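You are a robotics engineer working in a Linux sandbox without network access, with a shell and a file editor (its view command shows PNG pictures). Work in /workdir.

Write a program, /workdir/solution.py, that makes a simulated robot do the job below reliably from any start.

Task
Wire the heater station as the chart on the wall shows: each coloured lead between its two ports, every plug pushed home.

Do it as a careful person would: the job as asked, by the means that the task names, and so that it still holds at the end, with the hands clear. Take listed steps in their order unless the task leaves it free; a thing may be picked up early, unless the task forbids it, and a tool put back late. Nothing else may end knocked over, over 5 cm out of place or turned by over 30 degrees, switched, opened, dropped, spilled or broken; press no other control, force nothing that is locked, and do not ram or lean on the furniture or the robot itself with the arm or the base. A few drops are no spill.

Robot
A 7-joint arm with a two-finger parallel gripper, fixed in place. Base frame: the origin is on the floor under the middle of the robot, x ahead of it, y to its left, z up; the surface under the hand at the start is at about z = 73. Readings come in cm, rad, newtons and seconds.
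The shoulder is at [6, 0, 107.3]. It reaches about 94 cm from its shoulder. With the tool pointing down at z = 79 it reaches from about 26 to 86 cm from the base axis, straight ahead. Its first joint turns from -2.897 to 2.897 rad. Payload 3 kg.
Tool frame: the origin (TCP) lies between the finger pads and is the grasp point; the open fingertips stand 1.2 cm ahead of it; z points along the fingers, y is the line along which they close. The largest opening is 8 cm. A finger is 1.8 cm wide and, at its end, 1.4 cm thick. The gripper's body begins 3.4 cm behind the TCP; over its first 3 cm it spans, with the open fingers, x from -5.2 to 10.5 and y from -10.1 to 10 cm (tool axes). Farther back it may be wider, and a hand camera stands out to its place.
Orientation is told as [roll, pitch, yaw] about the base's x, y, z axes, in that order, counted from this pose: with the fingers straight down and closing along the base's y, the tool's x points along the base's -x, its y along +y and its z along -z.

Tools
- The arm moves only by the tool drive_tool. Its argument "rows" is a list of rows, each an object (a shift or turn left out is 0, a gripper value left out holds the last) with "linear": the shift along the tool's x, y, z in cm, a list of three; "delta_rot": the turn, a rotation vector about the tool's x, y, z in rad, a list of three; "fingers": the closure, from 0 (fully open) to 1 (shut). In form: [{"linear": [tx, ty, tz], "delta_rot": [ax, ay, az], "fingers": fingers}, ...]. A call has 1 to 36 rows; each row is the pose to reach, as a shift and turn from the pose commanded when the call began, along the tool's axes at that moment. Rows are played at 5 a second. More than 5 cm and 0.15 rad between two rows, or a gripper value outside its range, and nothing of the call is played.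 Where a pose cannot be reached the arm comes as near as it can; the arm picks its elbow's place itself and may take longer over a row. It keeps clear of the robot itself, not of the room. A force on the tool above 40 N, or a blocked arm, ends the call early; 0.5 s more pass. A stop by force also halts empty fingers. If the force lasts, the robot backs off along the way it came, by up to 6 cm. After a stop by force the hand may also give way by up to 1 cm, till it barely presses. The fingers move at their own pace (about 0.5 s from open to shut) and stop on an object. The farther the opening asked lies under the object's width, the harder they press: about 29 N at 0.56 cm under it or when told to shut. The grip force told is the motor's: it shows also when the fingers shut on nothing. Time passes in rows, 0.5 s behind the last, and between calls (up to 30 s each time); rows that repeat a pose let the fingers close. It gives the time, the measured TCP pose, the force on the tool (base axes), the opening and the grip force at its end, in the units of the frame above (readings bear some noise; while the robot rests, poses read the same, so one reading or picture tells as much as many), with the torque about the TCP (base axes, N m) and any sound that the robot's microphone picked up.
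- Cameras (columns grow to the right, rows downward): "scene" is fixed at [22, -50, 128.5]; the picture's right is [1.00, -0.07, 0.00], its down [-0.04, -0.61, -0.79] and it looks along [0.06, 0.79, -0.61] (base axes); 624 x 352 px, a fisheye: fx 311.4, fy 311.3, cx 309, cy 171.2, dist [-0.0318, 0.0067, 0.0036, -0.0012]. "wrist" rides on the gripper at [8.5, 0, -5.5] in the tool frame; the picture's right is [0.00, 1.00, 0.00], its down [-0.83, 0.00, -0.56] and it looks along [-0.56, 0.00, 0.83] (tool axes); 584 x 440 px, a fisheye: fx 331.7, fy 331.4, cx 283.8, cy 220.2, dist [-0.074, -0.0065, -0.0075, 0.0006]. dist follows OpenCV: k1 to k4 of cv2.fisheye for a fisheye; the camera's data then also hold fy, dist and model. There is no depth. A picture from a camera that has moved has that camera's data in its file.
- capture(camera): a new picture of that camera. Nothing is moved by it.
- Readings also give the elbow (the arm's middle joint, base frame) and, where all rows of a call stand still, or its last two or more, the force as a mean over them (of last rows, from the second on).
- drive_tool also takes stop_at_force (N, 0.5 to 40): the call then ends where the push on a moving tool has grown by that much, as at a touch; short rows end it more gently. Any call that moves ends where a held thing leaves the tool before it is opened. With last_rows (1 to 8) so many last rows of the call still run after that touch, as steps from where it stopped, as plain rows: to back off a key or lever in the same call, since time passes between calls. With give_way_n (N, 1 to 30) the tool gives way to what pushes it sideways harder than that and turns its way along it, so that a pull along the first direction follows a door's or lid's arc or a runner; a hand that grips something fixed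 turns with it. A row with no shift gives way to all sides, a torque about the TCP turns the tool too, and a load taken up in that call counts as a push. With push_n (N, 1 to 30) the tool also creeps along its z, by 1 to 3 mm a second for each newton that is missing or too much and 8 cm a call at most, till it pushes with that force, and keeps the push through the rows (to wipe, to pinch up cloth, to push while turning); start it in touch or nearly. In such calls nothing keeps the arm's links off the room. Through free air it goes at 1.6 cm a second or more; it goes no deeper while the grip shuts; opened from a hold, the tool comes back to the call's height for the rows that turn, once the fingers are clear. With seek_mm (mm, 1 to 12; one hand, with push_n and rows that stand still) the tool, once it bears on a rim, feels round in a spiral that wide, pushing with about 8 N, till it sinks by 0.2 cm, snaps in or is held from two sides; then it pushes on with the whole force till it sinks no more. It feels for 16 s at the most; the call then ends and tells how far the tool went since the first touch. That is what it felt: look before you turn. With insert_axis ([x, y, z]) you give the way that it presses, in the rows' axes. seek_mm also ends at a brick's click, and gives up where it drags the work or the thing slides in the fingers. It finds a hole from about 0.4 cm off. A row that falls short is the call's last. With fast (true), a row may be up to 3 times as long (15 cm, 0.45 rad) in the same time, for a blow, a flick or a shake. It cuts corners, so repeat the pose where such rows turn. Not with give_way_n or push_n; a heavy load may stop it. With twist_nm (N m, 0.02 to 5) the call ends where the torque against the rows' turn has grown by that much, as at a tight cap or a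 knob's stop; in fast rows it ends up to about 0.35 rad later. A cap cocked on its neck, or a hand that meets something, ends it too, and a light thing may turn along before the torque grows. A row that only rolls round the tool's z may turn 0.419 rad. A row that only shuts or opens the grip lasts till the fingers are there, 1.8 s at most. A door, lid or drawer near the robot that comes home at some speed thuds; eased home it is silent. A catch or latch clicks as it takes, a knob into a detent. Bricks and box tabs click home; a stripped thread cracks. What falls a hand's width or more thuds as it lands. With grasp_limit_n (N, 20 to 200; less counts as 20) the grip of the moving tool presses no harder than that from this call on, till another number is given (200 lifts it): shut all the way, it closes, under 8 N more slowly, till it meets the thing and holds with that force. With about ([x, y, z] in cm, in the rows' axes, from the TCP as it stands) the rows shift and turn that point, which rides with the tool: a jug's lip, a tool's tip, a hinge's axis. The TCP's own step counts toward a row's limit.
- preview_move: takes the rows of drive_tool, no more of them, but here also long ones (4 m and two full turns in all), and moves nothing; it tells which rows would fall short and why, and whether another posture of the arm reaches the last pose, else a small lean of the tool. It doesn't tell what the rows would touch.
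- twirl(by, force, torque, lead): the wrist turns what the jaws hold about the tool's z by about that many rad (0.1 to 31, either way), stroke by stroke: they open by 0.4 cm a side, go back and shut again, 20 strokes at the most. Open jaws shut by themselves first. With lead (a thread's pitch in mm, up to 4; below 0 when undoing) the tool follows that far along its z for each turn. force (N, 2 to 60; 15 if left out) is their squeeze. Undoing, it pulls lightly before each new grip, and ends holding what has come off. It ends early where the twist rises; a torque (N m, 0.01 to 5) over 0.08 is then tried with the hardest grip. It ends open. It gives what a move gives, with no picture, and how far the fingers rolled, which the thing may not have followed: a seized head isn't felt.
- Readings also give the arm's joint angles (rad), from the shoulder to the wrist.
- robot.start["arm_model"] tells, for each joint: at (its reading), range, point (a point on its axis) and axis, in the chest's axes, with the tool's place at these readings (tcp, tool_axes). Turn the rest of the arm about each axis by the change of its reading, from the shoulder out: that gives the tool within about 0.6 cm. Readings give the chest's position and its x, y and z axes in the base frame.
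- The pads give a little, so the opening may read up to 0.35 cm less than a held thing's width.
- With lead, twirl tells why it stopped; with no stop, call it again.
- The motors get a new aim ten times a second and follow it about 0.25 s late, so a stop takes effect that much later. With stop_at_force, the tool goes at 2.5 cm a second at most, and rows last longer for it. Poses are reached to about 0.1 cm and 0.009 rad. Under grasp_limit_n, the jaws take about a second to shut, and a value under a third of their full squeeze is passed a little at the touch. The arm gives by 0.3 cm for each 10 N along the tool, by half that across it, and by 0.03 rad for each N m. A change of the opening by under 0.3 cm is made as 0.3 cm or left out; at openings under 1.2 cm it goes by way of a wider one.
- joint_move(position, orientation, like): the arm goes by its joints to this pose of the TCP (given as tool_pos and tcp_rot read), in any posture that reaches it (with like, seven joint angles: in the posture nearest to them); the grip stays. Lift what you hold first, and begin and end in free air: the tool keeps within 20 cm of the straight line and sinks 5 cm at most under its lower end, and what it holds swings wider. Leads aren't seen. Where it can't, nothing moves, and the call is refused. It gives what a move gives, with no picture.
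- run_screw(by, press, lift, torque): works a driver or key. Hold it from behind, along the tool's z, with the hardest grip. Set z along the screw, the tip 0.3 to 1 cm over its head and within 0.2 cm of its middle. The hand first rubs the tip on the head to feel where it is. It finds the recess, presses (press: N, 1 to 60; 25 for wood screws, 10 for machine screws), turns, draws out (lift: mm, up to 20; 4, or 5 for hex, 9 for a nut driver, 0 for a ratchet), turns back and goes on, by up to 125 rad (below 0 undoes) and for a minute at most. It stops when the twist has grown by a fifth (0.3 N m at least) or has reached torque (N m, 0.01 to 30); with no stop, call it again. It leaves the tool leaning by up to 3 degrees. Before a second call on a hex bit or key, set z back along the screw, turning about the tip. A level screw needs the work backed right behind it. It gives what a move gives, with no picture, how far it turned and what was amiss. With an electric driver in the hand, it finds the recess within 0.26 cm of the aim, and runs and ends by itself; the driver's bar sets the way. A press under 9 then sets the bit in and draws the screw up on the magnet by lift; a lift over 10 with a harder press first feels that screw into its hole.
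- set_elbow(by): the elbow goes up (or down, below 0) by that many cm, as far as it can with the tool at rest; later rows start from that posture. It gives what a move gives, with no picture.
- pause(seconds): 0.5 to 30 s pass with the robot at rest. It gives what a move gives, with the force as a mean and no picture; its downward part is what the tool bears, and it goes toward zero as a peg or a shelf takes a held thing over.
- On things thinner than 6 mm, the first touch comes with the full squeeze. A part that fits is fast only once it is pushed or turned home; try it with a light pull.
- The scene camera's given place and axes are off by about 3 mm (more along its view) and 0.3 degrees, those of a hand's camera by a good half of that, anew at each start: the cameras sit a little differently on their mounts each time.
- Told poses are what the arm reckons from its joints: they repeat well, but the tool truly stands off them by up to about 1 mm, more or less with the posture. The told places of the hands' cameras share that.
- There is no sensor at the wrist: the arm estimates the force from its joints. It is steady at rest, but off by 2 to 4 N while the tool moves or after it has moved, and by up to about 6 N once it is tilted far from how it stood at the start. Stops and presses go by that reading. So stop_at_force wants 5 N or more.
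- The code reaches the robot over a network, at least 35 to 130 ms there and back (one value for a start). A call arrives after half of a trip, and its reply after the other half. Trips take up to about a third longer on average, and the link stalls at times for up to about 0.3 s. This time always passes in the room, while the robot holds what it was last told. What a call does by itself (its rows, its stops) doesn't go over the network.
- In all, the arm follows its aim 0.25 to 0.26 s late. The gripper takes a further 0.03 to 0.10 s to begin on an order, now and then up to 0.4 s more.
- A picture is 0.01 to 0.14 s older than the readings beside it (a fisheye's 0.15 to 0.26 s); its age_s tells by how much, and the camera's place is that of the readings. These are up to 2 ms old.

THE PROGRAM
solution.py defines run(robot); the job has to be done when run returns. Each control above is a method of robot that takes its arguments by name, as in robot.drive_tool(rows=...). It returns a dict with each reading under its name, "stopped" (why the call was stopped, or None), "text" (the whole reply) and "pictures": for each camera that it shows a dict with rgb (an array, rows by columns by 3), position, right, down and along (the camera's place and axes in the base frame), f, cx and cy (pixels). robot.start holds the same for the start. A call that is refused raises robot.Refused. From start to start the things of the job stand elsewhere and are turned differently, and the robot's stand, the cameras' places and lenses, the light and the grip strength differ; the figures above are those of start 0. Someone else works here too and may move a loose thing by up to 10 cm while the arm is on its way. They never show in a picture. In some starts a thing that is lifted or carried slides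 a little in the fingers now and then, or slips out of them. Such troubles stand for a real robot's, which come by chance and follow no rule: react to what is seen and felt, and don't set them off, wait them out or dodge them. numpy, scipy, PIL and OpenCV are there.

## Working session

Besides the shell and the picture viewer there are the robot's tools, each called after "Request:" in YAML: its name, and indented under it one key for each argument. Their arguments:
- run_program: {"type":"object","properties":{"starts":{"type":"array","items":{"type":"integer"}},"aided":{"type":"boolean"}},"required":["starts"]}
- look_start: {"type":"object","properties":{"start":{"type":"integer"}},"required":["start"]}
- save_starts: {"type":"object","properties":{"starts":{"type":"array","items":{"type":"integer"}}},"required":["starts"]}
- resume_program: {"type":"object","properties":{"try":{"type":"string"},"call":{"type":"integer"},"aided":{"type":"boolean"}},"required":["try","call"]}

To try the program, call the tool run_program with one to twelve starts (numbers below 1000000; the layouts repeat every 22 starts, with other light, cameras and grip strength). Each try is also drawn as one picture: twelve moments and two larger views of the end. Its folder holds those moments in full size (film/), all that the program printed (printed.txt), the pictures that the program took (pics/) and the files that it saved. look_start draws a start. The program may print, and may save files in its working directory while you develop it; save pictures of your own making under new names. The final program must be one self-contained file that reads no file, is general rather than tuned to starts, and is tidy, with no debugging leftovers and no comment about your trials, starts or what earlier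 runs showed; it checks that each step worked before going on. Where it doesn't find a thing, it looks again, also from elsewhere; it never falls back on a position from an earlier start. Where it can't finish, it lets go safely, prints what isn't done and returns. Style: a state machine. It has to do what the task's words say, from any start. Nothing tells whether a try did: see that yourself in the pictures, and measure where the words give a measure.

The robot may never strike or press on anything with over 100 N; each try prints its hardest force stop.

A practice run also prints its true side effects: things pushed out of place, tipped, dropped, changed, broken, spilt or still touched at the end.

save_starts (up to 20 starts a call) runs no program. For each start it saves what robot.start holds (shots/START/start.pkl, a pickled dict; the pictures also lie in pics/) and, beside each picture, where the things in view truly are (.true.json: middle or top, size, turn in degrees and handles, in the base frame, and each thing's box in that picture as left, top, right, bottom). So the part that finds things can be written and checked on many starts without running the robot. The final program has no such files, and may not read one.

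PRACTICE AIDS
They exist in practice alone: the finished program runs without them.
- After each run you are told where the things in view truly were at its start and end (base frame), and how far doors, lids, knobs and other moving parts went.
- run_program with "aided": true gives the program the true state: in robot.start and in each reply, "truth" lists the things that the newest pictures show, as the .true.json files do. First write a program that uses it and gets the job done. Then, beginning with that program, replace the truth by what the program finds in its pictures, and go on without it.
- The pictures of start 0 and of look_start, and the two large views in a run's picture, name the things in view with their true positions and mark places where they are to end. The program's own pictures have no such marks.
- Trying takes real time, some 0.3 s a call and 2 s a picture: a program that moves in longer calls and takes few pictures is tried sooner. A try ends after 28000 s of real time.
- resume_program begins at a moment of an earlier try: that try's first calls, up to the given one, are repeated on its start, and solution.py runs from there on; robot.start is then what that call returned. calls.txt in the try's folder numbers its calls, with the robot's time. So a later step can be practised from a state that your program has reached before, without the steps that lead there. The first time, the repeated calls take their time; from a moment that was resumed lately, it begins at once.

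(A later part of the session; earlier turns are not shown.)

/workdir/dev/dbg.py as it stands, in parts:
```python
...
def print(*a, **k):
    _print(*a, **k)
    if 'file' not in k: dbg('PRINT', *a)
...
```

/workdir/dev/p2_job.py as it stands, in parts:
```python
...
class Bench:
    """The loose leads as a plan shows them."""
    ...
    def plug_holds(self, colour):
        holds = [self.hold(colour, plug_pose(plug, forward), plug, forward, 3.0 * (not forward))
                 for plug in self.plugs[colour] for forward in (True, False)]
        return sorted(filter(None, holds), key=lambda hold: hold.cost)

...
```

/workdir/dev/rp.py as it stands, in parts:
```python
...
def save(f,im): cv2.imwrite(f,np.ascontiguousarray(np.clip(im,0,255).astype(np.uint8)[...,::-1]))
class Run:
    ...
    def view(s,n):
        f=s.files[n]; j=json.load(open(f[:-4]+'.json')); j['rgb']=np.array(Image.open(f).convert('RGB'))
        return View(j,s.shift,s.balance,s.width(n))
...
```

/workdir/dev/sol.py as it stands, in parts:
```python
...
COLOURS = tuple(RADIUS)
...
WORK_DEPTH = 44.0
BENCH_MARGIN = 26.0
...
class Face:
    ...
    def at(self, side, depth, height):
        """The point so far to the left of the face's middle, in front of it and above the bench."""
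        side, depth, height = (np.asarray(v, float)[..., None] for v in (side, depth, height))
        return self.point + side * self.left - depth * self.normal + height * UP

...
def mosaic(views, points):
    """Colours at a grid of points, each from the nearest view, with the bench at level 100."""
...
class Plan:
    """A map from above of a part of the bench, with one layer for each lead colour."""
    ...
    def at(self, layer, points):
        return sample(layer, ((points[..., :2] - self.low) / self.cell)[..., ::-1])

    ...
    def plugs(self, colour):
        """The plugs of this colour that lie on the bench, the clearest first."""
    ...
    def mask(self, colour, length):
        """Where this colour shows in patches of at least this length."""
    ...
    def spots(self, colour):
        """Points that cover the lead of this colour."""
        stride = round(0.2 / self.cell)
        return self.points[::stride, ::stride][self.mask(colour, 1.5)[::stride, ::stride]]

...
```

Request:
run_program:
  starts: [0,1]

```text
start 0: the program ran to its end; ended at 1795 s after 960 calls; force stops 0; side effects: none; picture: runs/011_start0/film.png
truly, at the start (base frame, cm): red lead middle [76.4, -14.3, 73.3]; red plug middle [73.3, -0.9, 73.8], turned -3.0 degrees; red plug middle [78.1, -0.5, 73.8], turned -155.0 degrees; yellow lead middle [61.3, -36.3, 73.3]; yellow plug middle [59.1, -26.0, 73.6], turned -64.0 degrees; yellow plug middle [63.9, -26.1, 73.6], turned -154.0 degrees; blue lead middle [71.2, 23.2, 73.3]; blue plug middle [74.0, 9.7, 73.8], turned -127.0 degrees; blue plug middle [78.4, 11.5, 73.8], turned 17.0 degrees; green lead middle [63.4, 45.3, 73.3]; green plug middle [67.8, 35.7, 73.6], turned -100.0 degrees;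 green plug middle [71.6, 38.7, 73.6], turned -107.0 degrees; white lead middle [48.9, 0.4, 73.3]; white plug middle [54.1, -14.5, 73.7], turned -134.0 degrees; white plug middle [58.3, -12.3, 73.7], turned 20.0 degrees
truly, at the end (base frame, cm): red lead middle [67.2, 23.0, 75.1]; red plug middle [79.3, 33.9, 77.2], turned 82.0 degrees; red plug middle [79.3, 11.6, 77.2], turned 90.0 degrees; yellow lead middle [75.2, 24.3, 75.1]; yellow plug middle [78.5, 16.8, 77.2], turned -91.0 degrees; yellow plug middle [78.5, 27.9, 77.2], turned 94.0 degrees; blue lead middle [69.4, -8.5, 75.3]; blue plug middle [79.3, 1.2, 77.2], turned -90.0 degrees; blue plug middle [79.3, -21.1, 77.2], turned -102.0 degrees; green lead middle [68.8, -9.9, 75.5]; green plug middle [78.5, -4.0, 77.2], turned -91.0 degrees; green plug middle [78.5, -15.1, 77.2], turned -92.0 degrees; white lead middle [67.2, -13.2, 74.5]; white plug middle [78.3, 6.4, 77.2], turned -91.0 degrees; white plug middle [78.3, -32.1, 77.2], turned 75.0 degrees
truly, parts that move: brown mailer left inner wall turns from 90 (shut) to 0 (open) degrees: 0 at the start, 0 to 0 on the way, 0 at the end; brown mailer left wall top turns from 90 (shut) to 0 (open) degrees: 0 at the start, 0 to 0 on the way, 0 at the end; brown mailer left front ear turns from 90 (shut) to 0 (open) degrees: -0 at the start, -0 to -0 on the way, -0 at the end
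The chart shows, from left to right: red, yellow, yellow, red, white, blue, green, green, blue, white
The green lead is not as it was seen from above.
The white lead is not as it was seen from above.
The white lead is not as it was seen from above.
The green lead is not as it was seen from above.
The green lead is not as it was seen from above.
The green lead is not as it was seen from above.
The yellow lead is not as it was seen from above.
The red plug sits badly in the fingers.
The white lead is not as it was seen from above.
All leads are wired as the chart shows.

start 1: the program ran to its end; ended at 1862 s after 1116 calls; force stops 0; side effects: none; picture: runs/011_start1/film.png
truly, at the start (base frame, cm): red lead middle [67.0, -27.2, 73.3]; red plug middle [72.4, -14.4, 73.8], turned -42.0 degrees; red plug middle [76.4, -17.0, 73.8], turned -67.0 degrees; yellow lead middle [48.4, -37.0, 73.3]; yellow plug middle [52.6, -27.2, 73.6], turned -99.0 degrees; yellow plug middle [56.4, -30.1, 73.6], turned 171.0 degrees; blue lead middle [64.8, 6.8, 73.4]; blue plug middle [65.3, -7.0, 73.8], turned 8.0 degrees; blue plug middle [70.0, -6.0, 73.8], turned -165.0 degrees; green lead middle [66.7, 22.8, 73.3]; green plug middle [65.1, 12.2, 73.7], turned 81.0 degrees; green plug middle [69.6, 12.7, 73.6], turned -166.0 degrees; white lead middle [58.7, 10.6, 73.4]; white plug middle [49.5, -2.6, 73.7], turned 154.0 degrees; white plug middle [53.9, -4.1, 73.7], turned 155.0 degrees
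truly, at the end (base frame, cm): red lead middle [72.6, 19.2, 74.6]; red plug middle [79.3, 6.6, 77.2], turned -89.0 degrees; yellow lead middle [75.2, 19.4, 74.9]; blue lead middle [67.6, -14.4, 76.1]; blue plug middle [79.3, -26.1, 77.2], turned -144.0 degrees; blue plug middle [79.3, -3.8, 77.2], turned -90.0 degrees; green lead middle [43.3, -5.6, 73.5]; green plug middle [42.8, 4.7, 73.6], turned -6.0 degrees; green plug middle [39.3, 3.2, 73.7], turned -127.0 degrees; white lead middle [59.1, -18.2, 74.1]; white plug middle [40.7, 3.5, 73.8], turned 21.0 degrees; white plug middle [78.3, -37.1, 77.2], turned 90.0 degrees
truly, parts that move: brown mailer left inner wall turns from 90 (shut) to 0 (open) degrees: 0 at the start, 0 to 0 on the way, 0 at the end
The chart shows, from left to right: red, yellow, yellow, red, white, blue, green, green, blue, white
The blue lead is not as it was seen from above.
The blue lead is not as it was seen from above.
The blue lead is not as it was seen from above.
The white lead is not as it was seen from above.
The white lead is not as it was seen from above.
The white lead is not as it was seen from above.
The green lead is not as it was seen from above.
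The green lead is not as it was seen from above.
The green lead is not as it was seen from above.
The green lead is not as it was seen from above.
The red plug sits badly in the fingers.
The red lead is not as it was seen from above.
The red lead is not as it was seen from above.
The red lead is not as it was seen from above.
The red lead is not as it was seen from above.
The blue lead is not as it was seen from above.
The blue lead is not as it was seen from above.
The blue lead is not as it was seen from above.
The blue lead is not as it was seen from above.
The blue lead is not as it was seen from above.
Not done: the white plug is not home in port 5 from the left; the green plug is not home in port 7 from the left; the green plug is not home in port 8 from the left.
```

```bash
cd /workdir; cut -c1-260 runs/011_start0/dbg.txt | grep -v set_elbow | head -230
```

```text
[7 6s] CALIBRATE -> FIND_PORTS [-0.11  0.16  0.09] [0.96 0.99 1.05] cpu 0.4
[13 13s]    find_foot_line (Face(point=array([79.69,  1.25, 73.  ]), heading=np.float64(-0.0009295959897066417)), np.float64(36.75))
[33 29s]    locate_ports Face(point=array([79.69,  0.85, 73.  ]), heading=np.float64(0.002138983843239984))
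[[ 79.62  79.63  79.66  79.67  79.68  79.69  79.7   79.72  79.74  79.76]
 [ 33.83  27.81  16.71  11.58   6.46   1.33  -3.89 -15.05 -21.07 -32.13]
 [ 77.16  77.12  77.19  77.17  77.14  77.1   77.07  77.06  77.07  77.03]]
[34 32s] FIND_PORTS -> READ_CHART  cpu 1.3
[38 36s] PRINT The chart shows, from left to right: red, yellow, yellow, red, white, blue, green, green, blue, white
[38 36s] READ_CHART -> SURVEY  cpu 0.4
[45 46s]     joint_move stopped: None heard: None [53.8, 0.84, 103.99] [0.8, 1.0, 1.4] 8.0 [0.017, -0.096, -0.002, 2.239, 0.002, 1.136, 0.012]
[47 48s]    look_over_bench red:(73 -2 h95 s1.5),(78 -2 h93 s1.3) blue:(73 11 h-68 s1.4),(78 12 h-57 s1.3) yellow:(64 -26 h90 s1.6),(59 -26 h90 s1.6) green:(68 36 h-52 s1.6),(71 39 h-53 s1.6) white:(58 -13 h-60 s1.6),(54 -15 h-63 s1.6)
[48 48s] SURVEY -> GRASP green plug fwd=True [67.19 36.01 74.58] h -52 cost 0.0 port None cpu 1.3
[50 55s] PRINT The green lead is not as it was seen from above.
[50 55s] GRASP -> SURVEY w 8.0 fz  cpu 0.2
[58 65s]    look_over_bench red:(73 -2 h97 s1.5),(78 -2 h93 s1.3) blue:(73 10 h-68 s1.5),(78 12 h-58 s1.3) yellow:(64 -26 h90 s1.6),(59 -26 h90 s1.6) green:(67 36 h-53 s1.6),(71 39 h-53 s1.6) white:(58 -13 h-63 s1.6),(54 -15 h-62 s1.6)
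[59 65s] SURVEY -> GRASP white plug fwd=True [ 53.62 -14.34  74.58] h -62 cost 0.0 port None cpu 1.3
[65 76s]    fit_lying_plug white [ 54.06 -14.48  73.68] h -62 p -1.0 share 0.52 from [ 53.96 -14.65  73.7 ] -62
[72 87s]    sink_to 0.02 [ 53.82 -14.02  74.6 ] j [-0.23, 0.552, -0.129, 2.304, -1.342, 0.173, 2.073]
[73 89s] GRASP -> LAY_ASIDE w 1.25 fz 0 -2 -1 -1 -0 -0 cpu 0.5
[73 89s]    lane [ 48.01 -42.84  54.42  19.42]
[80 133s] LAY_ASIDE -> SURVEY  cpu 0.1
[88 144s]     joint_move stopped: None heard: None [53.66, 0.75, 103.93] [0.9, 0.3, 0.6] 8.0 [0.005, -0.098, 0.009, 2.243, 0.005, 1.138, 0.009]
[90 147s]    look_over_bench red:(73 -2 h97 s1.5),(78 -2 h93 s1.3) blue:(73 10 h-70 s1.4),(78 12 h-70 s1.2) yellow:(64 -26 h90 s1.6),(59 -26 h90 s1.6) green:(71 39 h-52 s1.6),(68 36 h-52 s1.6) white:(47 -35 h-102 s1.6),(54 20 h78 s1.5)
[91 147s] SURVEY -> GRASP white plug fwd=True [ 46.67 -34.8   74.58] h -102 cost 0.0 port None cpu 1.2
[98 160s]    fit_lying_plug white [ 46.81 -34.81  73.71] h -99 p -0.9 share 0.33 from [ 46.9  -35.05  73.7 ] -100
[98 160s] PRINT The white lead is not as it was seen from above.
[98 160s] GRASP -> SURVEY w 2.83 fz  cpu 0.5
[108 174s]    look_over_bench red:(73 -2 h97 s1.5),(78 -2 h95 s1.3) blue:(73 10 h-70 s1.4),(78 12 h-73 s1.3) yellow:(64 -26 h90 s1.6),(59 -26 h88 s1.6) green:(68 36 h-52 s1.6),(71 39 h-52 s1.6) white:(47 -35 h-98 s1.6),(54 20 h78 s1.5)
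[109 174s] SURVEY -> GRASP white plug fwd=True [ 46.59 -34.73  74.58] h -98 cost 0.0 port None cpu 1.3
[114 187s]    fit_lying_plug white [ 46.78 -34.79  73.75] h -99 p -0.9 share 0.31 from [ 46.56 -35.01  73.7 ] -98
[114 187s] PRINT The white lead is not as it was seen from above.
[114 187s] GRASP -> SURVEY w 2.77 fz  cpu 0.5
[121 199s]     joint_move stopped: None heard: None [53.71, 0.81, 103.88] [0.7, 0.8, 0.9] 8.0 [-0.035, -0.096, 0.052, 2.241, 0.005, 1.138, 0.009]
[124 203s]    look_over_bench red:(73 -2 h97 s1.5),(78 -2 h93 s1.3) blue:(73 11 h-68 s1.4),(78 12 h-68 s1.2) yellow:(59 -26 h90 s1.6),(64 -26 h90 s1.6) green:(67 36 h-53 s1.6),(71 39 h-52 s1.6) white:(47 -35 h-98 s1.6),(54 20 h80 s1.5)
[125 203s] SURVEY -> GRASP white plug fwd=True [54.03 19.21 74.58] h 80 cost 0.0 port None cpu 1.3
[132 217s]    fit_lying_plug white [54.26 19.73 73.83] h 81 p -6.6 share 0.72 from [54.16 20.04 73.7 ] 82
[139 226s]    sink_to 0.06 [54.19 19.18 74.64] j [0.075, 0.59, 0.318, 2.292, 0.845, 0.18, -1.913]
[140 228s] GRASP -> LAY_ASIDE w 1.25 fz 0 0 1 2 1 1 cpu 0.5
[140 228s]    lane [ 48.01 -42.84  54.42  19.42]
[147 273s] LAY_ASIDE -> SURVEY  cpu 0.1
[156 285s]    look_over_bench red:(73 -2 h97 s1.5),(78 -2 h95 s1.3) blue:(73 10 h-68 s1.4),(77 12 h-70 s1.2) yellow:(59 -26 h92 s1.6),(64 -26 h90 s1.6) green:(71 39 h-52 s1.6),(68 36 h-50 s1.6) white:(48 -35 h-97 s1.6),(54 20 h83 s1.6)
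[157 285s] SURVEY -> GRASP white plug fwd=True [54.21 19.33 74.58] h 83 cost 0.0 port None cpu 1.1
[163 297s]    fit_lying_plug white [54.39 19.91 73.94] h 82 p -8.9 share 0.62 from [54.38 20.35 73.7 ] 85
[170 306s]    sink_to -0.04 [54.3  19.45 74.63] j [0.534, 0.579, -0.124, 2.231, 1.218, 0.393, -2.161]
[171 308s] GRASP -> LAY_ASIDE w 1.3 fz 0 1 0 1 1 1 cpu 0.4
[171 308s]    lane [ 48.01 -42.84  54.42  19.42]
[178 353s] LAY_ASIDE -> SURVEY  cpu 0.1
[186 365s]     joint_move stopped: None heard: None [53.59, 0.78, 104.17] [0.4, 0.5, 1.1] 8.0 [0.01, -0.101, 0.003, 2.239, 0.009, 1.145, 0.007]
[188 367s]    look_over_bench red:(73 -2 h95 s1.5),(78 -2 h93 s1.3) blue:(73 10 h-68 s1.4),(78 12 h-73 s1.3) yellow:(64 -26 h90 s1.6),(59 -26 h90 s1.6) green:(67 36 h-53 s1.6),(71 39 h-52 s1.6) white:(49 -36 h-97 s1.6),(54 20 h78 s1.4)
[189 367s] SURVEY -> GRASP green plug fwd=True [67.17 36.01 74.58] h -53 cost 0.0 port None cpu 1.2
[191 374s] PRINT The green lead is not as it was seen from above.
[191 374s] GRASP -> SURVEY w 8.0 fz  cpu 0.2
[199 383s]    look_over_bench red:(73 -2 h95 s1.5),(78 -2 h93 s1.2) blue:(73 10 h-70 s1.4),(78 12 h-70 s1.2) yellow:(64 -26 h90 s1.6),(59 -26 h90 s1.6) green:(68 36 h-52 s1.6),(71 39 h-53 s1.6) white:(49 -35 h-95 s1.6),(54 20 h78 s1.3)
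[200 383s] SURVEY -> GRASP green plug fwd=False [67.51 35.61 74.58] h 128 cost 4.5 port None cpu 1.1
[203 390s] PRINT The green lead is not as it was seen from above.
[203 390s] GRASP -> SURVEY w 8.0 fz  cpu 0.2
[213 404s]    look_over_bench red:(73 -2 h97 s1.5),(78 -2 h95 s1.3) blue:(73 10 h-68 s1.5),(78 12 h-70 s1.2) yellow:(59 -26 h90 s1.6),(64 -26 h90 s1.6) green:(67 36 h-53 s1.6),(71 39 h-53 s1.6) white:(49 -35 h-97 s1.6),(54 20 h78 s1.4)
[214 404s] SURVEY -> GRASP green plug fwd=False [67.46 35.61 74.58] h 127 cost 4.3 port None cpu 1.1
[216 411s] PRINT The green lead is not as it was seen from above.
[216 411s] GRASP -> SURVEY w 8.0 fz  cpu 0.2
[223 422s]     joint_move stopped: None heard: None [53.7, 0.83, 103.86] [0.1, 0.9, -0.6] 8.0 [0.005, -0.096, 0.01, 2.243, 0.009, 1.133, 0.005]
[225 424s]    look_over_bench red:(73 -2 h97 s1.5),(78 -2 h95 s1.3) blue:(73 11 h-68 s1.4),(78 12 h-72 s1.2) yellow:(64 -26 h90 s1.6),(59 -26 h90 s1.6) green:(68 36 h-52 s1.6),(71 39 h-52 s1.6) white:(49 -35 h-97 s1.6),(54 20 h78 s1.3)
[226 424s] SURVEY -> GRASP blue cord fwd=True [69.07 20.33 74.51] h -45 cost 12.2 port None cpu 1.2
[237 447s]    sink_to -0.01 [69.5 20.3 74.5] j [0.295, 0.833, 0.042, 1.744, -0.728, 0.531, 1.761]
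[238 448s] GRASP -> LAY_ASIDE w 0.25 fz 0 -0 1 1 1 0 cpu 0.3
[238 448s]    lane [ 39.84 -32.31  44.59  13.85]
[244 486s] LAY_ASIDE -> SURVEY  cpu 0.1
[251 497s]     joint_move stopped: None heard: None [53.67, 0.69, 104.01] [-0.4, 0.8, 0.2] 7.95 [0.009, -0.099, 0.003, 2.243, 0.003, 1.138, 0.009]
[253 500s]    look_over_bench red:(73 -2 h97 s1.5),(78 -2 h95 s1.3) blue:(39 -14 h-95 s1.6),(46 9 h-65 s1.6) yellow:(64 -26 h90 s1.6),(59 -26 h90 s1.6) green:(68 36 h-52 s1.6),(71 39 h-52 s1.6) white:(49 -36 h-98 s1.6),(54 20 h78 s1.4)
[254 500s] SURVEY -> GRASP red cord fwd=False [ 75.32 -23.88  74.51] h -4 cost 16.8 port None cpu 0.9
[265 518s]    sink_to 0.07 [ 75.42 -23.31  74.58] j [-0.26, 0.949, -0.049, 1.614, 0.394, 0.251, -0.508]
[266 520s] GRASP -> LAY_ASIDE w 0.28 fz 0 -1 -1 -0 0 1 cpu 0.2
[266 520s]    lane [ 38.98 -46.86  48.5   -1.6 ]
[272 556s] LAY_ASIDE -> SURVEY  cpu 0.1
[282 570s]    look_over_bench red:(43 -29 h50 s1.6),(42 -35 h33 s1.6) blue:(39 -13 h-93 s1.6),(46 9 h-63 s1.6) yellow:(59 -26 h90 s1.6),(64 -26 h90 s1.6) green:(67 36 h-53 s1.6),(71 39 h-52 s1.6) white:(49 -35 h-95 s1.6),(54 20 h78 s1.4)
[283 570s] SURVEY -> GRASP yellow plug fwd=True [ 58.81 -26.64  74.58] h 90 cost 0.0 port 2 cpu 0.8
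[290 584s]    fit_lying_plug yellow [ 59.06 -26.24  73.59] h 89 p -1.1 share 0.75 from [ 58.9  -26.18  73.65] 88
[297 594s]    sink_to -0.04 [ 59.03 -26.75  74.54] j [-0.363, 0.764, -0.175, 1.827, 0.607, 0.826, -2.525]
[298 595s] GRASP -> CARRY w 1.15 fz 0 1 0 0 0 0 cpu 0.4
[298 595s]    landing [53.19 32.54] 149
[303 626s] CARRY -> AIM  cpu 0.0
[305 628s]    fit_held_plug yellow centre [-0.31  0.01  1.23] exp [-0.15 -0.    1.06] pitch 16.5 exp 21.1 share 0.77
[307 631s] AIM -> PUSH  cpu 0.2
[316 643s]     drive_tool stopped: None heard: snap [77.73, 16.74, 78.22] [-9.2, 0.5, 0.4] 1.15 [-0.094, 0.934, 0.365, 1.564, -0.728, 0.485, 0.707]
[318 646s] PUSH -> RELEASE 1.85:0 1.59:1 1.29:0 1.00:1 0.80:4 0.42:3 0.28:9 0.12:14 -0.22:10* -0.29:14* -0.29:10* lat [-1.57  0.5 ] cpu 0.0
[320 649s] RELEASE -> CHECK_PORT  cpu 0.0
[323 651s]    fit_seated_plug yellow gap -0.00 share 0.88
[323 651s] CHECK_PORT -> SURVEY  cpu 0.1
[332 662s]    look_over_bench red:(43 -29 h53 s1.6),(42 -35 h32 s1.6) blue:(39 -13 h-93 s1.6),(46 9 h-65 s1.6) yellow:(46 21 h-168 s1.6) green:(68 36 h-52 s1.6),(71 39 h-52 s1.6) white:(49 -35 h-97 s1.6),(54 20 h77 s1.3)
[333 662s]    preview would fall short: row 6, 7, 8 (row 6: joint 2, 7 at its end (1 is at the shoulder); short by 0.7 cm and 0.332 rad; another posture of the arm reaches the last pose)
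[334 662s] SURVEY -> GRASP yellow plug fwd=False [45.97 20.81 74.58] h 12 cost 3.0 port None cpu 0.9
[339 674s]    fit_lying_plug yellow [46.28 20.98 73.52] h -167 p 2.0 share 0.77 from [46.32 20.9  73.65] -165
[346 684s]    sink_to -0.02 [46.23 21.   74.56] j [-2.227, -0.602, 2.688, 2.613, -0.377, -0.384, 0.716]
[347 685s] GRASP -> LAY_ASIDE w 1.2 fz 0 -0 0 1 1 1 cpu 0.4
[347 685s]    landing [54.94 31.49] 149
[350 701s] LAY_ASIDE -> SURVEY  cpu 0.0
[357 713s]     joint_move stopped: None heard: None [53.64, 0.77, 103.96] [0.2, 1.5, 0.5] 8.0 [-0.031, -0.099, 0.045, 2.241, 0.007, 1.14, 0.009]
[359 715s]    look_over_bench red:(43 -29 h53 s1.6),(42 -35 h33 s1.6) blue:(39 -14 h-93 s1.6),(46 9 h-63 s1.6) yellow:(54 31 h162 s1.6) green:(67 36 h-53 s1.6),(71 39 h-50 s1.6) white:(49 -35 h-98 s1.6),(54 20 h78 s1.4)
[360 715s] SURVEY -> GRASP yellow plug fwd=True [54.74 30.7  74.58] h 162 cost 0.0 port 1 cpu 0.8
[364 724s] PRINT The yellow lead is not as it was seen from above.
[364 724s] GRASP -> SURVEY w 8.0 fz  cpu 0.2
[375 740s]    look_over_bench red:(43 -29 h53 s1.6),(42 -35 h30 s1.6) blue:(39 -14 h-93 s1.6),(46 9 h-62 s1.6) yellow:(54 31 h163 s1.6) green:(67 36 h-53 s1.6),(71 39 h-52 s1.6) white:(49 -35 h-97 s1.6),(54 20 h78 s1.4)
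[376 740s] SURVEY -> GRASP yellow plug fwd=True [54.73 30.77 74.58] h 163 cost 0.0 port 1 cpu 0.8
[382 754s]    fit_lying_plug yellow [54.59 31.06 73.58] h 164 p -0.6 share 0.41 from [54.42 31.07 73.65] 167
[389 764s]    sink_to -0.02 [55.09 30.87 74.56] j [0.639, 0.754, -0.138, 1.831, 0.457, 0.869, -2.698]
[390 765s] GRASP -> CARRY w 1.18 fz 0 0 -0 0 0 1 cpu 0.4
[393 778s] CARRY -> AIM  cpu 0.0
[395 781s]    fit_held_plug yellow centre [-0.2   0.    1.18] exp [-0.17 -0.    1.09] pitch 18.8 exp 20.6 share 0.64
[397 784s] AIM -> PUSH  cpu 0.2
[405 795s]     drive_tool stopped: None heard: snap [77.47, 27.88, 78.23] [-9.5, -0.6, 2.3] 1.15 [0.436, 0.96, -0.072, 1.464, -0.175, 0.414, 0.553]
[407 797s] PUSH -> RELEASE 1.92:0* 1.55:0 1.30:0 1.11:3 0.75:3 0.58:8 0.48:13 0.08:10* 0.00:14* 0.01:11* lat [-2.53  3.07] cpu 0.0
[409 801s] RELEASE -> CHECK_PORT  cpu 0.0
[411 802s]    fit_seated_plug yellow gap 0.04 share 0.86
[411 802s] CHECK_PORT -> SURVEY  cpu 0.1
[419 812s]    look_over_bench red:(43 -29 h53 s1.6),(42 -35 h32 s1.6) blue:(39 -13 h-95 s1.6),(46 9 h-63 s1.6) green:(67 36 h-53 s1.6),(71 39 h-53 s1.6) white:(49 -36 h-98 s1.6),(54 20 h78 s1.3)
[420 812s] SURVEY -> GRASP green cord fwd=False [63.51 40.42 74.51] h 132 cost 10.0 port None cpu 1.2
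[431 834s]    sink_to -0.01 [63.68 40.78 74.5 ] j [0.457, 0.99, 0.126, 1.415, 0.325, 0.82, -1.95]
[432 836s] GRASP -> LAY_ASIDE w 0.23 fz 0 -0 0 -1 -1 -1 cpu 0.4
[432 836s]    lane [36.36 18.03 53.88 48.52]
[438 865s] LAY_ASIDE -> SURVEY  cpu 0.1
[446 876s]    look_over_bench red:(43 -29 h52 s1.6),(42 -35 h33 s1.6) blue:(39 -14 h-90 s1.6),(46 9 h-60 s1.6) green:(47 38 h83 s1.6) white:(49 -36 h-97 s1.6),(54 20 h78 s1.3)
[447 876s] SURVEY -> GRASP green plug fwd=True [46.91 37.46 74.58] h 83 cost 0.0 port 7 cpu 0.8
[454 890s]    fit_lying_plug green [47.13 37.87 73.64] h 83 p -1.0 share 0.72 from [47.28 37.86 73.65] 83
[461 899s]    sink_to -0.06 [47.06 37.44 74.52] j [0.365, 0.67, 0.394, 2.25, 0.571, 0.012, -1.374]
[462 901s] GRASP -> CARRY w 1.18 fz 0 0 -0 0 1 -0 cpu 0.4
[462 901s]    landing [59.4   8.23] 131
[467 931s] CARRY -> AIM  cpu 0.0
[469 934s]    fit_held_plug green centre [-0.29  0.01  1.16] exp [-0.11 -0.    0.97] pitch 21.0 exp 21.0 share 0.84
[471 936s] AIM -> PUSH  cpu 0.2
[480 948s]     drive_tool stopped: None heard: snap [77.74, -15.13, 78.05] [-8.9, -0.1, 4.0] 1.18 [-0.442, 0.89, 0.234, 1.667, -0.269, 0.257, -0.079]
[482 951s] PUSH -> RELEASE 1.92:0* 1.63:-0 1.33:-0 1.07:0 0.80:4 0.48:3 0.33:8 0.19:14 -0.19:9* -0.20:18* -0.20:11* lat [-0.78  6.34] cpu 0.0
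[484 955s] RELEASE -> CHECK_PORT  cpu 0.0
[487 956s]    fit_seated_plug green gap -0.02 share 0.88
[487 956s] CHECK_PORT -> SURVEY  cpu 0.1
[495 966s]     joint_move stopped: None heard: None [53.77, 0.82, 103.86] [0.5, 2.1, 1.7] 7.97 [-0.136, -0.094, 0.152, 2.239, 0.014, 1.138, 0.002]
[498 970s]    look_over_bench red:(43 -29 h53 s1.6),(42 -35 h30 s1.6) blue:(39 -13 h-95 s1.6),(46 9 h-63 s1.6) green:(62 4 h62 s1.6) white:(49 -35 h-97 s1.6),(54 19 h80 s1.4)
[499 970s] SURVEY -> GRASP green plug fwd=True [61.37  3.26 74.58] h 62 cost 0.0 port 6 cpu 0.8
[505 982s]    fit_lying_plug green [61.89  3.88 73.47] h 63 p 0.7 share 0.62 from [61.8   3.87 73.65] 60
[512 992s]    sink_to -0.02 [61.66  3.41 74.56] j [-0.22, 0.648, 0.283, 2.183, 0.688, 0.218, -1.759]
[513 994s] GRASP -> CARRY w 1.15 fz 0 0 0 1 0 1 cpu 0.4
[515 1003s] CARRY -> AIM  cpu 0.0
[517 1006s]    fit_held_plug green centre [-0.06  0.    1.05] exp [-0.13  0.    1.2 ] pitch 19.3 exp 19.3 share 0.78
[519 1008s] AIM -> PUSH  cpu 0.2
[528 1020s]     drive_tool stopped: None heard: snap [78.0, -4.02, 78.09] [-8.7, -1.1, 3.3] 1.15 [0.211, 0.871, -0.26, 1.688, 0.59, 0.309, -0.464]
[530 1023s] PUSH -> RELEASE 1.85:0* 1.56:-0 1.26:0 1.06:3 0.79:4 0.48:3 0.36:8 0.18:15 -0.20:8* -0.22:16* -0.22:12* lat [-0.73  5.06] cpu 0.0
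[532 1026s] RELEASE -> CHECK_PORT  cpu 0.0
[535 1028s]    fit_seated_plug green gap -0.07 share 0.88
[535 1028s] CHECK_PORT -> SURVEY  cpu 0.1
[543 1039s]    look_over_bench red:(43 -29 h50 s1.6),(42 -35 h32 s1.6) blue:(39 -13 h-95 s1.6),(46 9 h-63 s1.6) white:(49 -35 h-97 s1.6),(54 19 h78 s1.4)
[544 1039s] SURVEY -> GRASP red plug fwd=True [ 42.59 -29.52  74.58] h 50 cost 0.6 port 3 cpu 0.9
[550 1053s]    fit_lying_plug red [ 43.03 -29.03  73.7 ] h 54 p -0.7 share 0.48 from [ 42.98 -28.94  73.8 ] 53
[557 1063s]    sink_to -0.01 [ 42.74 -29.41  74.57] j [-0.565, 0.518, -0.124, 2.33, 0.942, 0.506, -2.501]
[558 1064s] GRASP -> CARRY w 1.5 fz 0 0 0 0 1 0 cpu 0.5
[558 1064s]    landing [44.58 35.14] 146
[564 1102s] CARRY -> AIM  cpu 0.0
[566 1105s]    fit_held_plug red centre [-0.38 -0.    1.09] exp [-0.16 -0.    0.98] pitch 12.7 exp 20.7 share 0.61
[566 1105s] PRINT The red plug sits badly in the fingers.
[566 1105s] AIM -> RECOVER  cpu 0.2
[566 1105s] RECOVER -> LAY_ASIDE  cpu 0.0
[566 1105s]    lane [45.51 -6.84 35.8  38.38]
[572 1144s] LAY_ASIDE -> SURVEY  cpu 0.1
[579 1156s]     joint_move stopped: None heard: None [53.63, 0.81, 103.89] [-0.3, 1.2, 0.7] 7.97 [-0.028, -0.098, 0.042, 2.243, 0.009, 1.138, 0.007]
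[581 1158s]    look_over_bench red:(41 -4 h-97 s1.6),(36 39 h98 s1.2) blue:(46 9 h-68 s1.6),(40 -13 h-93 s1.6) white:(49 -36 h-97 s1.6),(52 18 h62 s1.5)
[582 1158s] SURVEY -> GRASP red plug fwd=True [35.69 38.35 74.58] h 98 cost 0.0 port 3 cpu 0.8
[588 1171s]    fit_lying_plug red [35.71 38.57 73.77] h 97 p -3.0 share 0.66 from [35.6  38.66 73.8 ] 97
[595 1181s]    sink_to -0.02 [35.74 37.97 74.56] j [0.475, 0.595, 0.504, 2.367, 1.223, -0.024, -2.054]
[596 1182s] GRASP -> CARRY w 1.48 fz 0 -0 -1 -0 1 0 cpu 0.5
[596 1182s]    landing [43.39 33.27] 149
[601 1217s] CARRY -> AIM  cpu 0.0
[603 1220s]    fit_held_plug red centre [-0.41  0.    0.96] exp [-0.28 -0.    0.95] pitch 20.7 exp 23.0 share 0.88
[605 1222s] AIM -> PUSH  cpu 0.2
[620 1243s]     drive_tool stopped: None heard: snap [77.72, 11.54, 77.93] [-10.4, 1.3, 1.2] 1.45 [-0.07, 0.88, 0.215, 1.672, -0.689, 0.278, 0.67]
[622 1246s] PUSH -> RELEASE 3.49:0* 3.23:0 2.88:1 2.61:1 2.33:2 1.96:0 1.71:1 1.53:5 1.16:3 0.97:8 0.78:12 0.69:16 0.28:9 0.06:10 -0.29:9* -0.32:16* -0.32:10* lat [0.17 1.31] cpu 0.0
[624 1249s] RELEASE -> CHECK_PORT  cpu 0.0
[627 1251s]    fit_seated_plug red gap 0.01 share 0.84
[627 1251s] CHECK_PORT -> SURVEY  cpu 0.1
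[635 1260s]    look_over_bench red:(49 28 h107 s1.6) blue:(40 15 h139 s1.6),(40 -13 h-90 s1.6) white:(49 -35 h-95 s1.6),(51 18 h57 s1.3)
[636 1260s] SURVEY -> GRASP red plug fwd=True [49.06 27.89 74.58] h 107 cost 0.0 port 0 cpu 0.8
[643 1273s]    fit_lying_plug red [49.06 28.8  73.71] h 105 p -4.4 share 0.53 from [48.96 28.67 73.8 ] 105
[650 1283s]    sink_to -0.02 [49.16 28.32 74.56] j [0.239, 0.592, 0.321, 2.286, 0.684, 0.255, -1.983]
[651 1285s] GRASP -> CARRY w 1.45 fz 0 -0 1 1 1 1 cpu 0.4
[653 1298s] CARRY -> AIM  cpu 0.0
[655 1301s]    fit_held_plug red centre [-0.05  0.01  0.78] exp [-0.17 -0.    0.97] pitch 23.8 exp 24.4 share 0.78
[657 1303s] AIM -> PUSH  cpu 0.2
[672 1324s]     drive_tool stopped: None heard: snap [78.05, 33.83, 77.9] [-11.1, 0.1, 1.0] 1.45 [0.712, 1.086, -0.335, 1.33, 0.161, 0.405, 0.459]
[674 1326s] PUSH -> RELEASE 3.48:0* 3.20:0 2.91:1 2.54:1 2.28:1 2.00:0 1.75:1 1.54:5 1.17:3 0.92:5 0.81:11 0.47:11 0.24:10 -0.03:11 -0.29:10* -0.30:19* -0.30:12* lat [-2.8   1.42] cpu 0.0
[676 1330s] RELEASE -> CHECK_PORT  cpu 0.0
[679 1332s]    fit_seated_plug red gap -0.12 share 0.88
[679 1332s] CHECK_PORT -> SURVEY  cpu 0.1
[688 1342s]    look_over_bench blue:(40 15 h135 s1.6),(40 -14 h-87 s1.6) white:(52 18 h60 s1.6),(49 -35 h-97 s1.6)
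[689 1342s] SURVEY -> GRASP blue plug fwd=True [ 39.83 -13.04  74.58] h -87 cost 0.0 port 8 cpu 0.8
[694 1355s]    fit_lying_plug blue [ 40.21 -12.99  73.71] h -86 p -0.7 share 0.70 from [ 40.08 -13.3   73.8 ] -85
[701 1365s]    sink_to 0.02 [ 40.21 -12.48  74.6 ] j [-2.548, -0.567, 2.424, 2.801, -0.103, -0.143, 1.564]
[702 1367s] GRASP -> CARRY w 1.48 fz 0 1 0 0 0 0 cpu 0.4
[702 1367s]    landing [42.25 -1.24] 152
[707 1398s] CARRY -> AIM  cpu 0.0
[709 1401s]    fit_held_plug blue centre [-0.37  0.01  1.05] exp [-0.2   0.    1.01] pitch 20.1 exp 20.7 share 0.88
[711 1403s] AIM -> PUSH  cpu 0.2
[726 1424s]     drive_tool stopped: None heard: snap [77.73, -21.17, 77.93] [-15.1, 3.0, 3.3] 1.48 [-0.405, 0.915, 0.129, 1.587, 0.063, 0.311, -0.4]
[728 1426s] PUSH -> RELEASE 3.50:0* 3.23:-0 2.88:-0 2.60:-0 2.29:-1 1.99:-1 1.77:1 1.46:4 1.18:3 0.98:6 0.85:11 0.55:9 0.22:8 0.01:10 -0.20:13* -0.21:20* -0.21:13* lat [0.85 2.33] cpu 0.0
[730 1430s] RELEASE -> CHECK_PORT  cpu 0.0
[732 1431s]    fit_seated_plug blue gap 0.34 share 0.72
[736 1438s] CHECK_PORT -> PUSH  cpu 0.1
[749 1455s] PUSH -> RELEASE 0.32:0* 0.30:9 0.28:19 0.15:19 0.09:22 0.04:25 0.02:27 -0.25:25 -0.25:26 -0.26:29 -0.26:29 -0.33:30 -0.33:19 lat [3.15 4.43] cpu 0.0
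[751 1459s] RELEASE -> CHECK_PORT  cpu 0.0
[753 1460s]    fit_seated_plug blue gap -0.08 share 0.88
[757 1467s] CHECK_PORT -> PUSH  cpu 0.1
[769 1483s] PUSH -> RELEASE -0.05:0 -0.06:9 -0.07:18 -0.13:20 -0.13:25 -0.16:27 -0.53:19 -0.53:23 -0.55:26 -0.61:26 -0.71:27 -0.71:16 lat [3.74 4.78] cpu 0.0
[771 1487s] RELEASE -> CHECK_PORT  cpu 0.0
[773 1488s]    fit_seated_plug blue gap -0.08 share 0.88
[773 1488s] CHECK_PORT -> SURVEY  cpu 0.1
[782 1499s]    look_over_bench blue:(51 -9 h159 s1.6) white:(49 -35 h-97 s1.6),(52 18 h58 s1.5)
[783 1499s] SURVEY -> GRASP blue plug fwd=True [51.52 -9.27 74.58] h 159 cost 0.0 port 5 cpu 0.8
[789 1513s]    fit_lying_plug blue [51.24 -8.98 73.89] h 157 p -10.6 share 0.78 from [50.89 -8.78 73.8 ] 158
[796 1523s]    sink_to 0.07 [51.7  -9.19 74.65] j [-0.243, 0.555, 0.028, 2.213, 0.072, 0.723, -3.014]
[797 1524s] GRASP -> CARRY w 1.48 fz 0 0 1 0 1 1 cpu 0.4
[800 1540s] CARRY -> AIM  cpu 0.0
[802 1542s]    fit_held_plug blue centre [-0.33  0.01  0.88] exp [-0.2 -0.   0.9] pitch 31.2 exp 30.6 share 0.77
[804 1545s] AIM -> PUSH  cpu 0.2
[821 1568s]     drive_tool stopped: None heard: snap [77.78, 1.21, 77.65] [-14.2, -2.7, 3.1] 1.48 [0.136, 0.866, -0.052, 1.789, 0.543, -0.042, -0.435]
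[823 1570s] PUSH -> RELEASE 3.52:0 3.22:-0 2.93:-0 2.62:-1 2.30:-2 2.04:-0 1.80:2 1.56:5 1.21:2 0.98:5 0.89:11 0.82:17 0.76:21 0.45:17 0.28:16 -0.01:15 -0.32:13* -0.33:19* -0.33:14* lat [-4.24  2.47] cpu 0.0
[825 1574s] RELEASE -> CHECK_PORT  cpu 0.0
[828 1576s]    fit_seated_plug blue gap -0.01 share 0.86
[828 1576s] CHECK_PORT -> SURVEY  cpu 0.1
[837 1587s]    look_over_bench white:(49 -35 h-97 s1.6),(52 18 h63 s1.5)
[838 1587s] SURVEY -> GRASP white plug fwd=True [ 48.82 -34.9   74.58] h -97 cost 0.0 port 9 cpu 0.9
[845 1601s]    fit_lying_plug white [ 48.92 -35.66  73.45] h -97 p -4.6 share 0.42 from [ 49.03 -35.44  73.7 ] -98
[852 1610s]    sink_to 0.00 [ 49.01 -35.08  74.58] j [-0.456, 0.637, -0.243, 2.182, -0.813, 0.225, 1.847]
[853 1612s] GRASP -> CARRY w 1.27 fz 0 1 1 1 1 1 cpu 0.5
[853 1612s]    landing [38.68 10.23] 134
```

View /workdir/runs/011_start0/film.png

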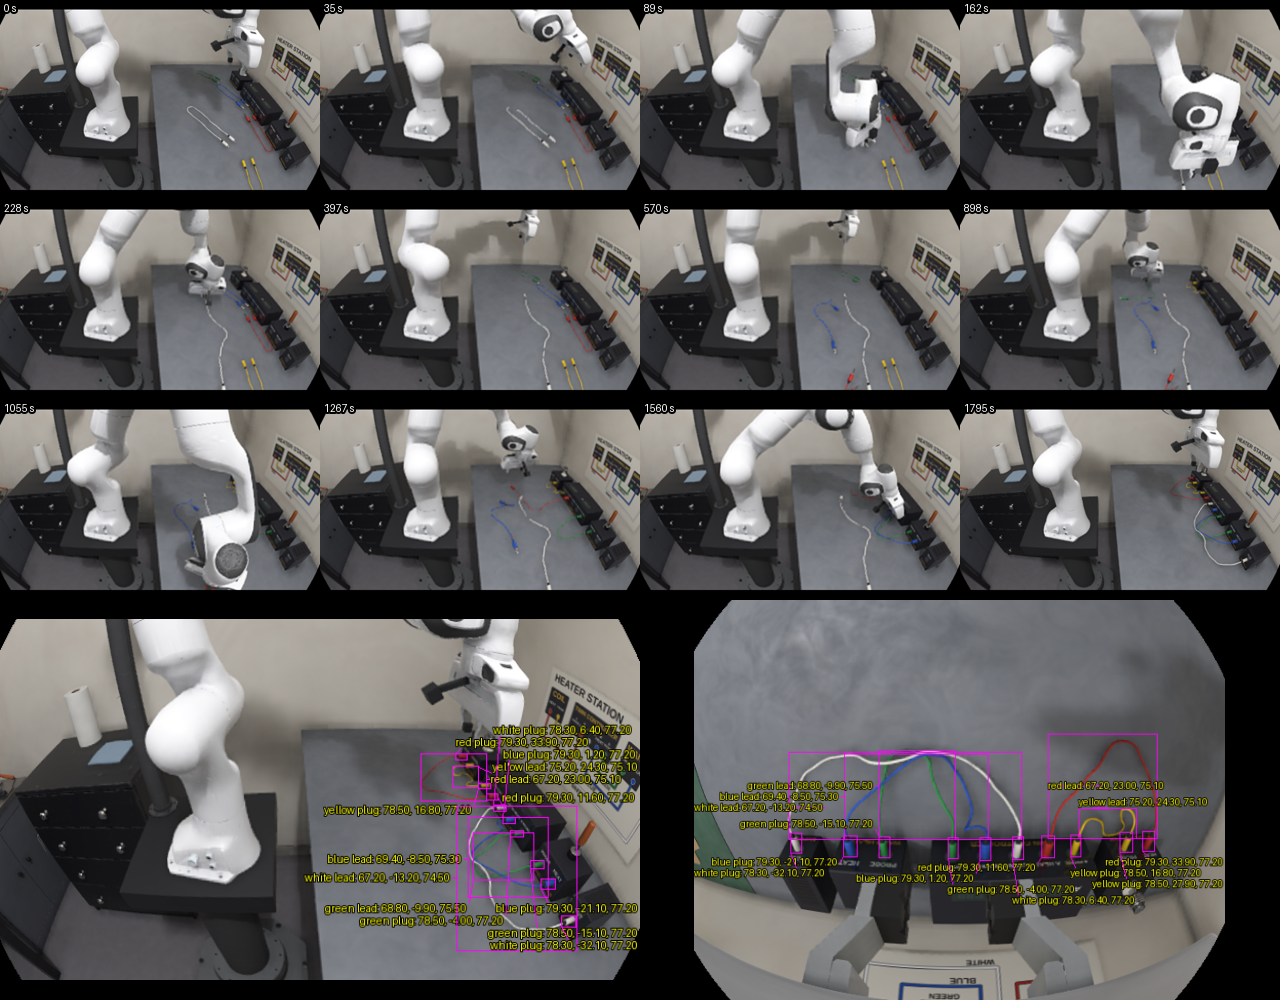

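```bash
cd /workdir/dev; cat >> rp.py <<'E'
    def bench(s,n,filled=()):
        ns=[k for k in s.files if k<=n][-3:]; st=s.st; st.filled=set(filled); face=st.face
        reach = st.half + BENCH_MARGIN
        corners = face.at([-reach, reach, -reach, reach], [0, 0, WORK_DEPTH + 7, WORK_DEPTH + 7], 0)
        V=[s.view(k) for k in ns]; p=Plan(V,corners.min(0),corners.max(0),0.1,face); p.views=V
        return Bench(p,st)
    def local(s,n,place,h=0.65,filled=()):
        V=[s.view(n)]; s.st.filled=set(filled); place=np.array(place,float); p=Plan(V,place-11,place+11,0.06,s.st.face,h); p.views=V
        return Bench(p,s.st)
COL={'red':(255,0,0),'blue':(0,80,255),'yellow':(255,255,0),'green':(0,255,0),'white':(255,255,255)}
def draw(b,both=True):
    p=b.plan; im,_=mosaic(p.views,p.points); lay=np.zeros_like(im)
    for c in COLOURS:
        lay+=p.layers[c][...,None]*np.array(COL[c])*0.35+p.mask(c,1.5)[...,None]*np.array(COL[c])*0.65
    lay[~p.seen]=(60,0,60)
    im=np.ascontiguousarray(np.clip(im*1.2,0,255).astype(np.uint8))
    for c,ps in b.plugs.items():
        for q in ps:
            a,e=[tuple(np.round((v[:2]-p.low)/p.cell).astype(int)[::-1]) for v in (q.centre,q.centre+3*q.axis)]
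            cv2.arrowedLine(im,a,e,(255,0,255),1)
    return np.vstack([im[::-1,::-1],lay[::-1,::-1]]) if both else im[::-1,::-1]
E
python - <<'E'
from rp import *
r=Run('011_start0')
b=r.bench(90); A=draw(b)
L=[r.local(50,(67.2,36,74)),r.local(364,(54.7,30.7,74)),r.local(203,(67.2,36,74))]
for l,c in zip(L,('green','yellow','green')): print(l.plugs[c],l.plug_holds(c), len(l.spots['white']))
save('a.png',A); save('b.png',np.hstack([draw(l) for l in L]))
E
```

```text
[Plug(colour='green', centre=array([71.57, 38.72, 73.65]), heading=np.float64(-0.9626646259971645), pitch=0.0, score=np.float32(1.5999999)), Plug(colour='green', centre=array([67.74, 35.73, 73.65]), heading=np.float64(-0.9626646259971645), pitch=0.0, score=np.float32(1.5999999))] [Hold(colour='green', pose=Pose(place=array([67.45, 36.14, 74.58]), heading=np.float64(-0.9626646259971645), tilt=np.float64(0.3490658503988659)), plug=Plug(colour='green', centre=array([67.74, 35.73, 73.65]), heading=np.float64(-0.9626646259971645), pitch=0.0, score=np.float32(1.5999999)), forward=True, cost=np.float64(0.1431773579740448)), Hold(colour='green', pose=Pose(place=array([67.74, 35.73, 74.58]), heading=np.float64(2.1789280275926286), tilt=np.float64(0.3490658503988659)), plug=Plug(colour='green', centre=array([67.74, 35.73, 73.65]), heading=np.float64(-0.9626646259971645), pitch=0.0, score=np.float32(1.5999999)), forward=False, cost=np.float64(4.33464482106882))] 0
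[Plug(colour='yellow', centre=array([54.39, 30.97, 73.65]), heading=np.float64(2.8825268031909266), pitch=0.0, score=np.float32(1.5999999))] [] 98
[Plug(colour='green', centre=array([71.41, 38.6 , 73.65]), heading=np.float64(-0.9026646259971649), pitch=0.0, score=np.float32(1.5999999)), Plug(colour='green', centre=array([67.61, 35.7 , 73.65]), heading=np.float64(-0.9326646259971647), pitch=0.0, score=np.float32(1.5999999))] [] 41
```

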